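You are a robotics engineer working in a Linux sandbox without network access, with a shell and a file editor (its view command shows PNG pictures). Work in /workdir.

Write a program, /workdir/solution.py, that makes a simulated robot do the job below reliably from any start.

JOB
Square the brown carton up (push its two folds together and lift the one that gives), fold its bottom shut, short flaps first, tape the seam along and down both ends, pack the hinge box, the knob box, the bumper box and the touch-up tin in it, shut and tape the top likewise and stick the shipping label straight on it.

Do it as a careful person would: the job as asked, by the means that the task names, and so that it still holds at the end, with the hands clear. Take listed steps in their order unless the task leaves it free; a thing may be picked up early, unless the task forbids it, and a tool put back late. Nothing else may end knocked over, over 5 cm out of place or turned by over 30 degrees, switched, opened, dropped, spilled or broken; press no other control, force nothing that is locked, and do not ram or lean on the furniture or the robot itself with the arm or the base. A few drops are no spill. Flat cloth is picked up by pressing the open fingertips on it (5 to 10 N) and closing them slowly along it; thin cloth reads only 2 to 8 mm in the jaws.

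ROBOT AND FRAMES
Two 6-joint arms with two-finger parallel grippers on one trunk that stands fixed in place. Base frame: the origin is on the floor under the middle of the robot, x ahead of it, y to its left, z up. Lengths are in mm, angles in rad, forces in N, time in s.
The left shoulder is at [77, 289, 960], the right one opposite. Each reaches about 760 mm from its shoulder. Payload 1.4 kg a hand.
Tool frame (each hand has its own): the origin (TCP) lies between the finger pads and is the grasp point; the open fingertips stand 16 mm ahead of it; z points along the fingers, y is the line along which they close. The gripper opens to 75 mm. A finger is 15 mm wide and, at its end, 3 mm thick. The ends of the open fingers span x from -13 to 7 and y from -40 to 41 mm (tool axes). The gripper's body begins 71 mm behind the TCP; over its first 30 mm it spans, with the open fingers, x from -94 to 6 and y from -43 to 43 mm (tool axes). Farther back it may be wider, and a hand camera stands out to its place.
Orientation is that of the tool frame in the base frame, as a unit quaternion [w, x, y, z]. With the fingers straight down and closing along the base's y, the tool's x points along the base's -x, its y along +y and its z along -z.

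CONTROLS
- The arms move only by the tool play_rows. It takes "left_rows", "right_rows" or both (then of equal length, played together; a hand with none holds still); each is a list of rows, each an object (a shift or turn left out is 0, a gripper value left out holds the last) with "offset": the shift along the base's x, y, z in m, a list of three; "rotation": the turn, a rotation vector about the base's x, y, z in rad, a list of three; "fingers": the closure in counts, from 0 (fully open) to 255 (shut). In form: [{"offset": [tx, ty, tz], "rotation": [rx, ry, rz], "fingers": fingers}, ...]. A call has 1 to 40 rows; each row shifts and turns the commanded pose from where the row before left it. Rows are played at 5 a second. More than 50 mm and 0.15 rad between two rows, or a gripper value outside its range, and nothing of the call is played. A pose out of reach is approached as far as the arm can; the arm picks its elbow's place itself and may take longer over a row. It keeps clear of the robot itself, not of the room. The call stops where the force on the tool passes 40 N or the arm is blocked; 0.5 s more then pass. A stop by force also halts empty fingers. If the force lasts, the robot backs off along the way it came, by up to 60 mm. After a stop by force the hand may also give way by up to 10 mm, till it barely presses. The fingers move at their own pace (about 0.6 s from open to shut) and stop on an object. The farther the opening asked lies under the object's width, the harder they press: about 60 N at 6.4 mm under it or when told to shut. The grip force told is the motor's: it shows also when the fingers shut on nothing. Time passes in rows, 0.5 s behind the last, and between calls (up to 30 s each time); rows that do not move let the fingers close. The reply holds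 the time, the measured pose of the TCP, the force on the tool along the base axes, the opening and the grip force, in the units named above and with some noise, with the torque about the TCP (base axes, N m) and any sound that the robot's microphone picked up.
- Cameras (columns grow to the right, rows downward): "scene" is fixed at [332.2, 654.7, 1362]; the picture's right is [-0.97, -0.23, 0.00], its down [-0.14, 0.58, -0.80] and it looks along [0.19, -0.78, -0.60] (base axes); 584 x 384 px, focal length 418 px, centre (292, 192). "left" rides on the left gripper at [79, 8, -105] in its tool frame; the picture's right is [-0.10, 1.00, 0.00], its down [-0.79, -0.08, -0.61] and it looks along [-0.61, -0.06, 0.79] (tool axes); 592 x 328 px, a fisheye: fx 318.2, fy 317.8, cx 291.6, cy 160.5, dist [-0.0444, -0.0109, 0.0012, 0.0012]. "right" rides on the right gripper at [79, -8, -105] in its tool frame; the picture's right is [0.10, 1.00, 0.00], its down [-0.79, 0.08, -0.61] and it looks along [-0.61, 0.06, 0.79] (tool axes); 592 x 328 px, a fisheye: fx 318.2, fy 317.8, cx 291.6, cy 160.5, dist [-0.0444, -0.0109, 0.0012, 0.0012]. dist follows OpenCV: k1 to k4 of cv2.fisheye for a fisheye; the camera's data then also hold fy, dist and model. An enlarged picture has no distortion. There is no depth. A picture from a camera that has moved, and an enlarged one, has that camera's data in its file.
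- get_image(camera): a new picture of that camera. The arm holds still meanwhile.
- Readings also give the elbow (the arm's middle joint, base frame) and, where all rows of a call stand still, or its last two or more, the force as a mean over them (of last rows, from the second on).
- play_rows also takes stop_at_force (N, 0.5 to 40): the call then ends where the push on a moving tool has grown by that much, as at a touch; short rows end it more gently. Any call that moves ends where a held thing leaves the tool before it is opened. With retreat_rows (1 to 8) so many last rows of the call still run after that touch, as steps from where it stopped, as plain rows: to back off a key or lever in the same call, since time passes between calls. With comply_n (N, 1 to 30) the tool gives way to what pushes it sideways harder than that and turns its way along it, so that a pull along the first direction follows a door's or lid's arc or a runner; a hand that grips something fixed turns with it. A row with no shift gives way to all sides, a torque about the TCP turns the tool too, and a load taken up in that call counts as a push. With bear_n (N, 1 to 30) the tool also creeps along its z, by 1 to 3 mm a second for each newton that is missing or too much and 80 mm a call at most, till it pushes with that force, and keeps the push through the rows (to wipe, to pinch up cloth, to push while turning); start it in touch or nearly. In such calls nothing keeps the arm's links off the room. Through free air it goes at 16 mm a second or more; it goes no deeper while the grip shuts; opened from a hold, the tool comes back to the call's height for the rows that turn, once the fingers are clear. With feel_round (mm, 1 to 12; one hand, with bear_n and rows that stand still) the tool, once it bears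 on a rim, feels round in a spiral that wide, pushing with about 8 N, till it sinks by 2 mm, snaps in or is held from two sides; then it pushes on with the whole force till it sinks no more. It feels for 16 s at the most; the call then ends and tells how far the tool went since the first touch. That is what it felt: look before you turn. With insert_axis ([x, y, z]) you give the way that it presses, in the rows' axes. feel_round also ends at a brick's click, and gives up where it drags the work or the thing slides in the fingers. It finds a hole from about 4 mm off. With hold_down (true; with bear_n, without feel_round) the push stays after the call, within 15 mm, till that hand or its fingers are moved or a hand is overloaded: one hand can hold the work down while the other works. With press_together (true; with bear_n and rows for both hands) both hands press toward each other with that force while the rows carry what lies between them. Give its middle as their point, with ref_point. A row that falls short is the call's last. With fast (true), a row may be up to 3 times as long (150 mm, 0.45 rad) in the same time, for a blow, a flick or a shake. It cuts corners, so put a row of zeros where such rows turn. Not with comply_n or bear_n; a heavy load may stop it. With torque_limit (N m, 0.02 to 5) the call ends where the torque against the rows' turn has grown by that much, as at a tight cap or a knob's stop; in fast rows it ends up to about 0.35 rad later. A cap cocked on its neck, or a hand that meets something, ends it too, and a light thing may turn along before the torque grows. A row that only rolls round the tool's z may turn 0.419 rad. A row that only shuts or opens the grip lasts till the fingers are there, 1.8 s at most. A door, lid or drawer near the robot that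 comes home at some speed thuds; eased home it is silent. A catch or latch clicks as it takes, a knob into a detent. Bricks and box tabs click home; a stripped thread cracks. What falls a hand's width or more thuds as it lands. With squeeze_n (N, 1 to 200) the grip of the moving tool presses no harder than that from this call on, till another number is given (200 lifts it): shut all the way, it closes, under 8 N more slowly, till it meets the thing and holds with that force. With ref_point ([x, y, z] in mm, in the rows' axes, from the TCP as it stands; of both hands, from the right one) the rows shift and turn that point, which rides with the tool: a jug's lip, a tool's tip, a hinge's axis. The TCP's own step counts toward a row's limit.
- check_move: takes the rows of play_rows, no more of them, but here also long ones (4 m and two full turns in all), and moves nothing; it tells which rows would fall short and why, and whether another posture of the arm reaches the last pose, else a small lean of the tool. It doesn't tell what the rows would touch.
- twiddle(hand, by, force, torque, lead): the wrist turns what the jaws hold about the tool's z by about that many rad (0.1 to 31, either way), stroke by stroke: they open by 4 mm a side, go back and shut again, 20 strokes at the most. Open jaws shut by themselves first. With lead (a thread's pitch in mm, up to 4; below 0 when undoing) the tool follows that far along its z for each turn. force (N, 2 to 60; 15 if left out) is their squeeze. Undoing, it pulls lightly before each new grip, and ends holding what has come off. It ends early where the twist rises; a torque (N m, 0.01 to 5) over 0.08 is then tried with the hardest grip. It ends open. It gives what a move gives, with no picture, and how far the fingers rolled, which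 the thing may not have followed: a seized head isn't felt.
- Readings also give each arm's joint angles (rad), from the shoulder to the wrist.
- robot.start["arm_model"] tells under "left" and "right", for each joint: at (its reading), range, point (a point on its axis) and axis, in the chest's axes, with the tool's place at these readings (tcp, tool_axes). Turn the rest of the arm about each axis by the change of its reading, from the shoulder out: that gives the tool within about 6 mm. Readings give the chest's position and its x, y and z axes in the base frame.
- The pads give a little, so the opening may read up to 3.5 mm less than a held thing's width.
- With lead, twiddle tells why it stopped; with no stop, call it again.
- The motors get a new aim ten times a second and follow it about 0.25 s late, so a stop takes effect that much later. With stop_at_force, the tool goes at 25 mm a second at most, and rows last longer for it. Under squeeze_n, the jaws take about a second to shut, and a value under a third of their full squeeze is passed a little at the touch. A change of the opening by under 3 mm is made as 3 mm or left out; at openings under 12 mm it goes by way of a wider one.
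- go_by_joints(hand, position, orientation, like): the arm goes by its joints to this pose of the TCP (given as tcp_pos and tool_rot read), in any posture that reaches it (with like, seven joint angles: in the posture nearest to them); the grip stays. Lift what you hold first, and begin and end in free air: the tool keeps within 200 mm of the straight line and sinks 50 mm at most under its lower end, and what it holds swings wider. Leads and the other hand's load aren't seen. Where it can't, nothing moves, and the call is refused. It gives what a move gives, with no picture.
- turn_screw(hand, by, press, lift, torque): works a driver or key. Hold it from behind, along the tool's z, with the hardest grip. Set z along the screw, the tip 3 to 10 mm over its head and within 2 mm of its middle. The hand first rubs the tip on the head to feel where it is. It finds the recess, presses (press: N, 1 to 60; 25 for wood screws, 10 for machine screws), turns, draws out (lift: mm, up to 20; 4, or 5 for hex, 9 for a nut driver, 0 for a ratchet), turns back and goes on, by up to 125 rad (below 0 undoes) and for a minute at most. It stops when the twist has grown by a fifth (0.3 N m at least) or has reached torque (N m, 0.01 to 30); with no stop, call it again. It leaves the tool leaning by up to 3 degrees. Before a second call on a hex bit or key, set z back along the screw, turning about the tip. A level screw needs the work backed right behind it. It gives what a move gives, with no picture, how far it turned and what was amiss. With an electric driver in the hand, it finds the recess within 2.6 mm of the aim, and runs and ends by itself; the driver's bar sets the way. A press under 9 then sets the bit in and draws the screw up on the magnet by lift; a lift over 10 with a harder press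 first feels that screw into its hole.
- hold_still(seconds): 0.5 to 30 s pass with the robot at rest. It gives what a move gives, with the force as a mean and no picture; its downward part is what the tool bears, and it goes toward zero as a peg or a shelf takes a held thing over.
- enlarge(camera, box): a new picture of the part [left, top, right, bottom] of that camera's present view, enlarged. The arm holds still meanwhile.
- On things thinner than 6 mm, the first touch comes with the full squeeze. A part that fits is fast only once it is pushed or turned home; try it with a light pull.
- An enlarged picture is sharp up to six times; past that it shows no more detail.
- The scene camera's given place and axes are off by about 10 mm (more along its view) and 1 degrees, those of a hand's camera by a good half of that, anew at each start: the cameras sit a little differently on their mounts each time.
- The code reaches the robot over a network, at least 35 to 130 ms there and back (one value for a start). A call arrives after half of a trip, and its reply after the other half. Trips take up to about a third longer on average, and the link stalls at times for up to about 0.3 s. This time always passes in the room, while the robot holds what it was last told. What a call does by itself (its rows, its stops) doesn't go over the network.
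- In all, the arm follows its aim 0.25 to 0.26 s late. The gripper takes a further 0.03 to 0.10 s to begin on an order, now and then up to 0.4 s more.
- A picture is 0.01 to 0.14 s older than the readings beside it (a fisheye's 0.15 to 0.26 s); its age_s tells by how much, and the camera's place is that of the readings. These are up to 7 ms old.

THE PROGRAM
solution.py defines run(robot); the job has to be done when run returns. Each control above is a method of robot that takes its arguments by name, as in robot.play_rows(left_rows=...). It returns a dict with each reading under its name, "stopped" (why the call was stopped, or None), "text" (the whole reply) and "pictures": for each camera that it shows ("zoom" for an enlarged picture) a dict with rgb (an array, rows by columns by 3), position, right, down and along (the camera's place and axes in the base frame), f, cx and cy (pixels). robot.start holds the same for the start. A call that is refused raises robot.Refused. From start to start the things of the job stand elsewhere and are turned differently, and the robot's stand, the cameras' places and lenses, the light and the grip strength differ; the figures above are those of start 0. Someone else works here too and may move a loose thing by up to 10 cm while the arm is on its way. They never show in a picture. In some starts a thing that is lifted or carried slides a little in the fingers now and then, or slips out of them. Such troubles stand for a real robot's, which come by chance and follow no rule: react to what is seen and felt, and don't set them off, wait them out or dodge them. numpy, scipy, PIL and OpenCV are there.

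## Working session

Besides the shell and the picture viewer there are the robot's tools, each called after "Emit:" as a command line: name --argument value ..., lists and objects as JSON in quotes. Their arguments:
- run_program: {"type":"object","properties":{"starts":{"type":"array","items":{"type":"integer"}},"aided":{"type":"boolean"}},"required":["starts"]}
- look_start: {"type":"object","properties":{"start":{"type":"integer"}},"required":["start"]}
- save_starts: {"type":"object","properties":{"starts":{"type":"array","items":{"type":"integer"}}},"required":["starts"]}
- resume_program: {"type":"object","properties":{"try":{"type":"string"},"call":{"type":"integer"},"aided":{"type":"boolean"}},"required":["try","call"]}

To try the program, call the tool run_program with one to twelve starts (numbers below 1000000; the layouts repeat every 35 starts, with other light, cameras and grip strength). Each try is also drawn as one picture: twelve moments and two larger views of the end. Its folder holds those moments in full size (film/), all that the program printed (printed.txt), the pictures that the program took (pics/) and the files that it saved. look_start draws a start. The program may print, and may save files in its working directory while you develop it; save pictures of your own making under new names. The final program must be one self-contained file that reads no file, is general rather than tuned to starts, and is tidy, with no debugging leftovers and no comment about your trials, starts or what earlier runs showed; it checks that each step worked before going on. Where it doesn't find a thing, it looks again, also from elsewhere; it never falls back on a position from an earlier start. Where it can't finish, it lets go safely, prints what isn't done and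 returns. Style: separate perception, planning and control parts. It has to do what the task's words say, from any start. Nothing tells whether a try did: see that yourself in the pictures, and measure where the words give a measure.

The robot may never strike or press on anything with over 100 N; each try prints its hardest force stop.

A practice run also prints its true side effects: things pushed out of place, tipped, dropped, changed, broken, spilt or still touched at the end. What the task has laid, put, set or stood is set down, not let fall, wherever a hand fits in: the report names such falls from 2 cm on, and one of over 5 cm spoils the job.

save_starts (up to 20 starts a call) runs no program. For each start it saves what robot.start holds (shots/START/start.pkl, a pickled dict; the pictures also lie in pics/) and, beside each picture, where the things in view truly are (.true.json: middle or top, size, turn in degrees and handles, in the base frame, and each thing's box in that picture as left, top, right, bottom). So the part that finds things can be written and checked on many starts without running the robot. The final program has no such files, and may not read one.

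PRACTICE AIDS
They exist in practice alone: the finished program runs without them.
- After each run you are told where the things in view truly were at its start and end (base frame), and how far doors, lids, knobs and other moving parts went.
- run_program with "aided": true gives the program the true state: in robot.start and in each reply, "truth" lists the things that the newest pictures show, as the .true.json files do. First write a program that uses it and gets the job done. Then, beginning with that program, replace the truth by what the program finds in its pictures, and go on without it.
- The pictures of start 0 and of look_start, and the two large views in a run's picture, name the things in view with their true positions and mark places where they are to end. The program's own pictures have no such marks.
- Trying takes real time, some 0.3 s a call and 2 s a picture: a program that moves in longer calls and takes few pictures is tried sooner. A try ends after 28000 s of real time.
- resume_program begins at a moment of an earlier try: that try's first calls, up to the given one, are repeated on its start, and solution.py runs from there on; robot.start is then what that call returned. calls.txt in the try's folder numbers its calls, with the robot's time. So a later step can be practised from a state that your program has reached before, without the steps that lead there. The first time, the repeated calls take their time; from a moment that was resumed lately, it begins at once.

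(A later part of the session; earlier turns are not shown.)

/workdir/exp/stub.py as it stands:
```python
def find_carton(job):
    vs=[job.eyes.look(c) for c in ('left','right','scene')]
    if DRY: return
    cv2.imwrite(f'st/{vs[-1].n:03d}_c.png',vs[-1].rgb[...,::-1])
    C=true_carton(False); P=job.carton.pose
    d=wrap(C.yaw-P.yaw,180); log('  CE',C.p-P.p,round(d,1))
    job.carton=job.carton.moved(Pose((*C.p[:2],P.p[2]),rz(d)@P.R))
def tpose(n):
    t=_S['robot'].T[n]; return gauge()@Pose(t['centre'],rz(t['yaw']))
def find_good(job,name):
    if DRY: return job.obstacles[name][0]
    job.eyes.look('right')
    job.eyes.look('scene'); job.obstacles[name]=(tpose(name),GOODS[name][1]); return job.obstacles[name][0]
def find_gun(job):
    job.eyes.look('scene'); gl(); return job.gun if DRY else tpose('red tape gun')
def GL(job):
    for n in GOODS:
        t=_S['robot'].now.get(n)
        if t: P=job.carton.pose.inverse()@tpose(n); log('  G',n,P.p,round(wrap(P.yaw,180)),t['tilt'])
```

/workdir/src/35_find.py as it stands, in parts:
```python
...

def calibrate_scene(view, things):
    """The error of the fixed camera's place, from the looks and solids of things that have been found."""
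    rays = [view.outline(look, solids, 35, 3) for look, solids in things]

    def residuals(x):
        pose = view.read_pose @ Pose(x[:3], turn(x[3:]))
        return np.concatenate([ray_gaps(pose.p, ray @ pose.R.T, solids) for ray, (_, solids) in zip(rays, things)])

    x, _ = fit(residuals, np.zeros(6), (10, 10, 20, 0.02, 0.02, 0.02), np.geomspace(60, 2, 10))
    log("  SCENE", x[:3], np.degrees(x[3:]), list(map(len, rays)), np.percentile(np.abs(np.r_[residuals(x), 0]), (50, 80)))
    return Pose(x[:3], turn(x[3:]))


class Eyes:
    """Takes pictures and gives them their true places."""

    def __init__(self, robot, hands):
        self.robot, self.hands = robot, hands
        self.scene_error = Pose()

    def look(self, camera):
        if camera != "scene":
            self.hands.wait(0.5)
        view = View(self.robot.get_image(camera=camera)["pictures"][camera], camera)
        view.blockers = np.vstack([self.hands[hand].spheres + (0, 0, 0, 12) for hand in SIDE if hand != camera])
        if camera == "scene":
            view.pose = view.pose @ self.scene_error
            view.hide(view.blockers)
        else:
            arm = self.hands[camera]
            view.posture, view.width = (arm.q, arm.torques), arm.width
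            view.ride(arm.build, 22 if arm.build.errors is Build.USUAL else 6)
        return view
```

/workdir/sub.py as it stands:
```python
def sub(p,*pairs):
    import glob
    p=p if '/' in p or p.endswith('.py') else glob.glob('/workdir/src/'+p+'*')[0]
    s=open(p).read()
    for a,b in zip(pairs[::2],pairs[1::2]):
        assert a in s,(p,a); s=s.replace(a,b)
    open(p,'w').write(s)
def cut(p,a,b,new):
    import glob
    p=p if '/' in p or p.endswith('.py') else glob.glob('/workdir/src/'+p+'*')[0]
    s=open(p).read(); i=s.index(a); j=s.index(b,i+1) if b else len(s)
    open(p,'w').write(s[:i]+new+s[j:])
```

View /workdir/v/a.png

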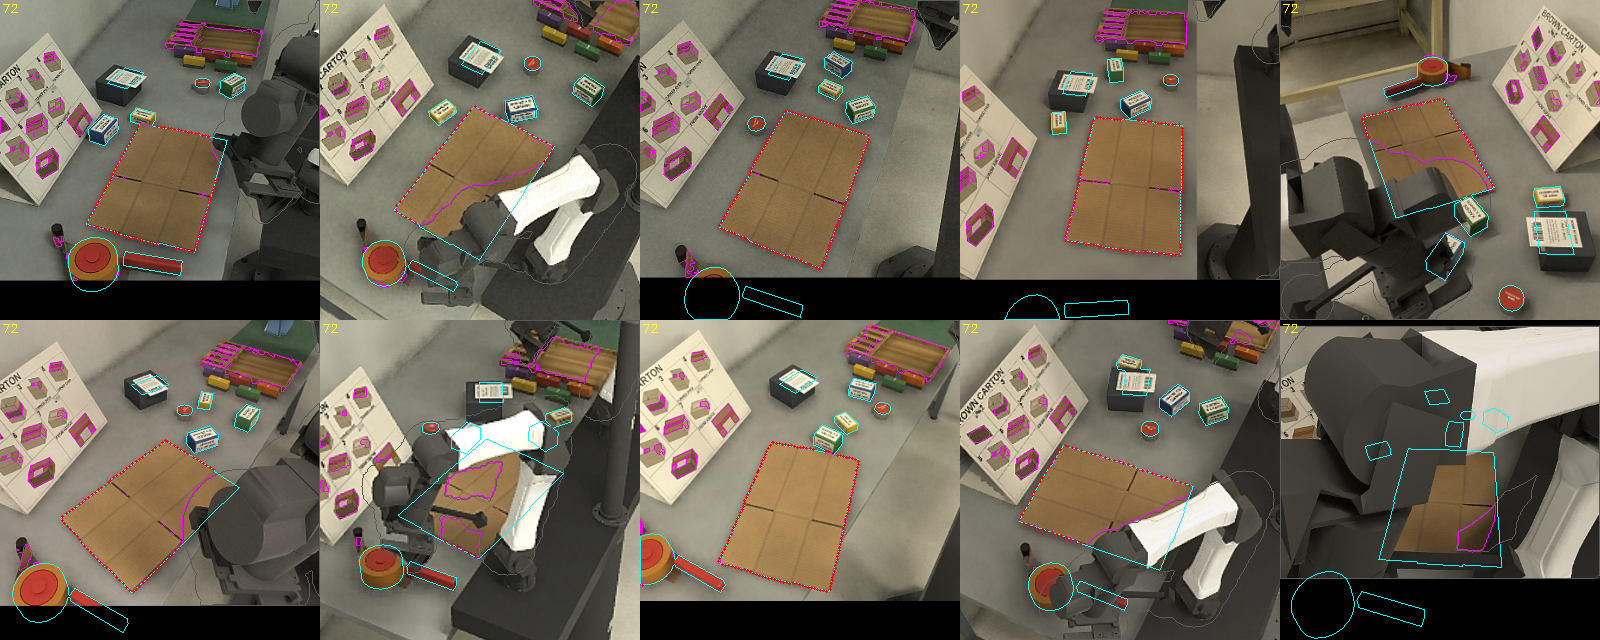

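```bash
cd /workdir && python3 - <<'E'
from sub import *
cut('35','def calibrate_scene','class Eyes:','')
E
cat exp/e13.py exp/e14.py exp/e15.py; echo ------; cat exp/e33.py exp/e34.py
```

```text
def main(robot,job,H):
    x,y,yaw=job.place; L=Pose((x,y,TABLE),rz(yaw+90))@Pose((0,120,CARD))
    Z=lambda t='': zoomat([430,50,830],230,t)
    def th():
        T=robot.now
        return T['left wall']['now'] if 'left wall' in T else 180-T['back wall']['now'] if 'back wall' in T else 0
    W=14; H.left.contact=vec(-1,-3,16); H.right.contact=vec(-1,W/2+3,16)
    S=[0]
    def aim(h,P,R,F): return Aim(L.shifted([0,-S[0],0])@Pose(P,R)@Pose(-H[h].contact),L.R@vec(*F))
    def A(tilt,F=(0,0,0),dy=0,dz=0): return aim('left',(0,dy,6*sind(tilt)-CARD+dz),rx(-tilt)@DOWN,F)
    def K(a,tilt,F=(0,0,0),dy=0,dz=0): return aim('right',(0,-240-170*cosd(a)+dy,170*sind(a)+dz),rx(tilt)@DOWN,F)
    job.travel('left',A(25,dy=8,dz=100).pose,0); job.travel('right',K(2.1,30,dy=-8,dz=100).pose,W)
    H.move(left=A(25,dy=8,dz=12),right=K(2.1,30,dy=-8,dz=12),speed=120); H.settle('left','right')
    H.move(left=A(25,(0,0,-2),8),right=K(2.1,30,(0,0,-2),-8),speed=40,rest=2)
    H.move(left=A(25,(0,-2,-2)),right=K(2.1,30,(0,2,-1.5)),speed=30,rest=2)
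    H.move(left=A(25,(0,-6,-4)),right=K(2.1,30,(0,7,-1)),speed=30,rest=2)
    Z()
    for f in (7,10,13,16,20,24):
        H.move(left=A(25,(0,-f*.8,-4)),right=K(7,30,(0,f,0)),speed=40,rest=1); log('F',f,th())
        if th()>5: break
    def step(a):
        d=unit([0,240+170*cosd(a),-170*sind(a)]); f=np.interp(a,(12,35),(11,4)); S[0]=np.interp(a,(50,105),(0,125))
        return A(np.interp(a,(30,60,108),(25,28,52)),(0,-f*.8,np.interp(a,(30,50),(-3,-.5)))),K(a,np.interp(a,(10,90),(30,12)),f*d)
    for aa in ((12,),(18,),(25,35),(45,55,65),(75,85,95),(102,108)):
        s=[step(a) for a in aa]; H.move(left=[k[0] for k in s],right=[k[1] for k in s],speed=70); log('A',aa[-1],th())
    Z()
    if not DRY and th()<95: return
    H.move(right=K(110,12,(0,1,-7)),speed=60); save('pressed')
    H.move(left=[A(52,dy=50,dz=50),A(10,dy=190,dz=170)],speed=100); log('A',th())
    for aa in ((120,130),(138,146)):
        H.move(right=[K(a,12,(0,1,-5)) for a in aa],speed=60); log('A',aa[-1],th())
    Z()
    H.move(right=[K(a,12,(0,0,-f)) for a,f in ((135,3),(120,2),(105,1),(92,0))]+[K(90,12,dy=-30,dz=30)],speed=80); Z(); save('end')
def main(robot,job,H):
    x,y,yaw=job.place; L=Pose((x,y,TABLE),rz(yaw+90))@Pose((0,120,CARD))
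    Z=lambda t='': zoomat([430,50,830],230,t)
    def th():
        T=robot.now
        return T['left wall']['now'] if 'left wall' in T else 180-T['back wall']['now'] if 'back wall' in T else 0
    W=14; H.left.contact=vec(-1,-3,16); H.right.contact=vec(-1,W/2+3,16)
    S=[0]
    def aim(h,P,R,F): return Aim(L.shifted([0,-S[0],0])@Pose(P,R)@Pose(-H[h].contact),L.R@vec(*F))
    def A(tilt,F=(0,0,0),dy=0,dz=0): return aim('left',(0,dy,6*sind(tilt)-CARD+dz),rx(-tilt)@DOWN,F)
    def K(a,tilt,F=(0,0,0),dy=0,dz=0): return aim('right',(0,-240-170*cosd(a)+dy,170*sind(a)+dz),rx(tilt)@DOWN,F)
    Z()
    def step(a):
        d=unit([0,240+170*cosd(a),-170*sind(a)]); f=np.interp(a,(12,35),(11,4)); S[0]=np.interp(a,(55,105),(0,125))
        return A(np.interp(a,(30,60,108),(25,28,52)),(0,-f*.8,np.interp(a,(30,45),(-3,0))),dz=np.interp(a,(35,55),(0,10))),K(a,np.interp(a,(10,90),(30,12)),f*d)
    for aa in ((45,55,65),(75,85,95),(102,108)):
        s=[step(a) for a in aa]; H.move(left=[k[0] for k in s],right=[k[1] for k in s],speed=70); log('A',aa[-1],th())
    Z()
    if not DRY and th()<95: return
    H.move(right=K(110,12,(0,1,-7)),speed=60); save('pressed')
    H.move(left=[A(52,dy=50,dz=50),A(10,dy=190,dz=170)],speed=100); log('A',th())
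    for aa in ((120,130),(138,146)):
        H.move(right=[K(a,12,(0,1,-5)) for a in aa],speed=60); log('A',aa[-1],th())
    Z()
    H.move(right=[K(a,12,(0,0,-f)) for a,f in ((135,3),(120,2),(105,1),(92,0))]+[K(90,12,dy=-30,dz=30)],speed=80); Z(); save('end')
def main(robot,job,H):
    x,y,yaw=job.place; L=Pose((x,y,TABLE),rz(yaw+90))@Pose((0,120,CARD))
    Z=lambda t='': zoomat([430,50,830],230,t)
    def th():
        T=robot.now
        return T['left wall']['now'] if 'left wall' in T else 180-T['back wall']['now'] if 'back wall' in T else 0
    W=14; H.left.contact=vec(-1,-3,16); H.right.contact=vec(-1,W/2+3,16)
    S=[0]
    def aim(h,P,R,F): return Aim(L.shifted([0,-S[0],0])@Pose(P,R)@Pose(-H[h].contact),L.R@vec(*F))
    def A(tilt,F=(0,0,0),dy=0,dz=0): return aim('left',(0,dy,6*sind(tilt)-CARD+dz),rx(-tilt)@DOWN,F)
    def K(a,tilt,F=(0,0,0),dy=0,dz=0): return aim('right',(0,-240-170*cosd(a)+dy,170*sind(a)+dz),rx(tilt)@DOWN,F)
    Z()
    S[0]=125
    def free(tag):
        H.move(right=[K(a,12,(0,0,-f)) for a,f in ((120,2),(105,1),(92,0))]+[K(90,12,dy=-35,dz=0)],speed=80); log(tag,th()); H.wait(3); log('after 3',th())
    H.wait(6); log('held',th()); free('F1'); H.wait(15); log('after 18',th()); save('end')
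------
def tape_env(robot,job,H):
    global Z,upd,T,B,d,TOP,G,hold,side,iron
    Z=lambda t='',s=0,r=190: zoomat(TOP((s,0,-10)),r,t)
    def upd(up=None):
        C=true_carton(); up=job.carton.upper if up is None else up
        if not (DRY and job.carton): job.carton=Carton(Pose(C.p,rz(C.yaw+180+1)),upper=up)
    T=Pose((-55,-16,-3),rz(180)@DOWN); B=job.carton.pose; d=B.R[:,0]; TOP=B@Pose((0,0,52.55))
    H.left.contact=T.inverse()(ROL); H.left.held=(placed(T.inverse(),np.vstack([spheres_along((-145,-16,0),(-35,-16,0),18,5),[(32+28*cosd(a),7+28*sind(a),0,32) for a in range(0,360,60)],[(141,-50,16,14),(141,-50,-16,14),(100,-25,0,30)]])),)
    def G(s,h,psi,fs=0,fh=0): return Aim(gun_at(TOP((s,0,h)),d,psi)@T,fs*d+fh*EZ)
    H.right.contact=vec(-16,0,-5)
    def iron(s,up,f=0,fs=0,y=0,az=-90): return Aim(TOP@Pose((s,y,up),rz(az)@ry(44)@DOWN)@Pose(-H.right.contact),fs*d-f*EZ)
    H.right.contact=vec(6,0,16)
    def hold(up,f=0,fs=0,s=40,az=40,lean=45,y=0): return Aim(TOP@Pose((s,y,up),rz(az)@ry(-lean)@DOWN)@Pose(-H.right.contact),fs*d-f*EZ)
def RL(H): 
    p=TOP.inverse()(H.left.pose(H.left.contact)); log('  R',p,TOP.R.T@H.left.push); return p
def main(robot,job,H):
    tape_env(robot,job,H); H.left.held=(); H.right.contact=vec(0,0,8)
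    def lab(tag=''):
        t=robot.now.get('shipping label'); log('  L',tag,t and (t['centre'],t['size'],t['yaw'],t['tilt']))
    job.take_posture('left',(-1.2,-0.25,1.75,1.3,1.4,-0.3))
    L=gauge()@Pose((615,-260,815)); R=ry(22)@rx(90)@ry(-90)@DOWN
    def at(F,x,z=0,y=0): return F@Pose((x,y,z),R)@Pose(-H.right.contact)
    job.travel('right',at(L,-110,40),30); H.move(right=at(L,-75)); H.settle('right'); handzoom('right',L((-40,0,0)),70)
    H.move(right=at(L,-47),speed=50); H.settle('right'); save('over'); H.grip(right=0); handzoom('right',L((-40,0,0)),70); lab()
    H.move(right=at(L,-75,5),speed=30,rest=2); zoomat(L((-60,0,0)),110); lab()
    H.move(right=at(L,-140,40),speed=40,rest=2); zoomat(L((-60,0,0)),110); lab()
    H.move(right=at(L,-150,170),speed=80,rest=2); zoomat(L((-110,0,160)),110); lab(); snap('right'); save('lifted')
def tape_env(robot,job,H):
    global Z,upd,T,B,d,TOP,G,hold,side,iron
    Z=lambda t='',s=0,r=190: zoomat(TOP((s,0,-10)),r,t)
    def upd(up=None):
        C=true_carton(); up=job.carton.upper if up is None else up
        if not (DRY and job.carton): job.carton=Carton(Pose(C.p,rz(C.yaw+180+1)),upper=up)
    T=Pose((-55,-16,-3),rz(180)@DOWN); B=job.carton.pose; d=B.R[:,0]; TOP=B@Pose((0,0,52.55))
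    H.left.contact=T.inverse()(ROL); H.left.held=(placed(T.inverse(),np.vstack([spheres_along((-145,-16,0),(-35,-16,0),18,5),[(32+28*cosd(a),7+28*sind(a),0,32) for a in range(0,360,60)],[(141,-50,16,14),(141,-50,-16,14),(100,-25,0,30)]])),)
    def G(s,h,psi,fs=0,fh=0): return Aim(gun_at(TOP((s,0,h)),d,psi)@T,fs*d+fh*EZ)
    H.right.contact=vec(-16,0,-5)
    def iron(s,up,f=0,fs=0,y=0,az=-90): return Aim(TOP@Pose((s,y,up),rz(az)@ry(44)@DOWN)@Pose(-H.right.contact),fs*d-f*EZ)
    H.right.contact=vec(6,0,16)
    def hold(up,f=0,fs=0,s=40,az=40,lean=45,y=0): return Aim(TOP@Pose((s,y,up),rz(az)@ry(-lean)@DOWN)@Pose(-H.right.contact),fs*d-f*EZ)
def RL(H): 
    p=TOP.inverse()(H.left.pose(H.left.contact)); log('  R',p,TOP.R.T@H.left.push); return p
def main(robot,job,H):
    tape_env(robot,job,H); upd(); tape_env(robot,job,H); H.left.held=(); H.right.contact=vec(0,0,8); H.left.contact=vec(3,0,16)
    def lab(tag=''):
        t=robot.now.get('shipping label'); log('  L',tag,t and (TOP.inverse()(gauge()(t['centre'])),t['yaw']+1.16+90-TOP.yaw,t['tilt']))
    def at(x,z,tilt=22): return TOP@Pose((x,-44,z),ry(tilt)@rx(90)@ry(-90)@DOWN)@Pose(-H.right.contact)
    def pr(x,z,f=0): return Aim(TOP@Pose((x,-44,z),rz(-70)@ry(-30)@DOWN)@Pose(-H.left.contact),-f*EZ)
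    def Y(): zoomat(TOP((-20,-44,20)),100); lab()
    job.travel('right',at(-21,110)); H.settle('right'); Y()
    H.move(right=at(-21,62),speed=40,rest=2); Y()
    H.move(right=[at(-36,40),at(-45,16)],speed=40,rest=2); Y()
    H.move(right=[at(-47,9)],speed=40,rest=2); Y(); save('laid')
    job.travel('left',pr(30,30).pose,0); H.move(left=[pr(30,0),pr(30,0,8)],speed=40,rest=2); Y()
    H.grip(right=10); H.move(right=[at(-80,16)],speed=40,rest=2); Y(); H.move(right=[at(-120,60)]); Y()
    H.move(left=[pr(30,0),pr(30,10),pr(-42,15),pr(-42,0),pr(-42,0,8)],speed=40,rest=2);  H.move(left=[pr(-42,0),pr(-42,40)],speed=60); job.take_posture('left',(-1.2,-0.25,1.75,1.3,1.4,-0.3)); Y()
```

```bash
cd /workdir && cat exp/e35.py exp/e36.py; grep -v '^#' runs/028_start8/log.txt | cut -c1-110 | head -20
```

```text
exec(open('/workdir/exp/stub.py').read())
def main(robot,job,H):
    job.obstacles={'leaflet':job.obstacles['leaflet'],'blocks':(Pose((500,-700,760)),(600,420,44)),'feeder':(Pose((640,-260,778)),(120,120,76))}
    job.gun=tpose('red tape gun'); job.obstacles['gun']=(job.gun,(307,125,58)); job.payload=0
    for n in GOODS: find_good(job,n)
    job.places={'turn':(415,50),'pack':(405,-25),'tape':(417,25)}
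    job.carton=Carton(job.carton.pose,upper=[90]*4); find_carton(job)
    tumble(job,vec(0,0,0),35,ON_WALL); find_carton(job); save('T2')
    tumble(job,vec(-22,0,25),30,ON_BOTTOM); job.carton=Carton(standing(*job.places['turn'],90,ON_BOTTOM),lower=[90]*4); find_carton(job); save('T3')
    shift_carton(job,job.places['pack'],90); find_carton(job); job.rest('left'); save('shifted')
    for n,a,s,g in (('knob box',-27,FLOOR,-59),('bumper box',27,FLOOR,62.5),('hinge box',6,FLOOR,0),('touch-up tin',6,FLOOR+45,0)):
        pack_good(job,n,a,s,g); snap('right'); GL(job); find_carton(job); save(n)
exec(open('/workdir/exp/stub.py').read())
if DRY: find_good=lambda job,n: job.obstacles[n][0]
def main(robot,job,H):
    job.edge=225; job.places,job.reserved=work_places(225,Pose((444,402,0)))
    job.obstacles['hinge box']=(tpose('hinge box').shifted((0,0,0)),GOODS['hinge box'][1])
    for n,a,s,g in (('hinge box',6,FLOOR,0),('touch-up tin',6,FLOOR+45,0)):
        pack_good(job,n,a,s,g); job.payload+=1
        H.right.prepare((0,0,TIP),75); job.travel('right',vantage(H.right,job.carton.pose((0,0,-20)),vec(0,-20,330),H.left.spheres,job.boxes())); snap('right'); GL(job); find_carton(job); save(n)
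    assert fold_short_flaps(job); find_carton(job); save('short')
    shift_carton(job,job.places['tape'],45); find_carton(job); save('az45')
    assert crease_long_flaps(job); find_carton(job); save('long')
    shift_carton(job,job.places['tape'],29); job.rest('left'); find_carton(job); save('az29')
    tape_seam(job); job.rest('left'); zoomat(job.carton.pose.p,150); save('taped')
  T#67  FBF=0 LBF=0 RBF=-0 FTF=0 LTF=0 BW=178 LW=2 RW=2 C=[425.0, 152.0, 743.0] yaw -90.0 tilt 0
F 7 2.0
F 10 2.0
F 13 7.4
A 12 10.9
A 18 17.3
A 35 32.0
A 65 48.8
  STOP 75 stopped in row 5 (left hand): the force on the tool passed its limit at 40 N (the readings are from 
  TEXT 75 stopped in row 5 (left hand): the force on the tool passed its limit at 40 N (the readings are from 
A 95 75.3
  STOP 76 stopped in row 5 (left hand): the force on the tool passed its limit at 40 N (the readings are from 
  TEXT 76 stopped in row 5 (left hand): the force on the tool passed its limit at 40 N (the readings are from 
A 108 79.9
  T#77  BBF=0 FBF=0 LBF=0 RBF=-0 BTF=0 LTF=0 BW=100 LW=80 RW=80 C=[429.0, 99.0, 742.0] yaw -91.0 tilt 0
```

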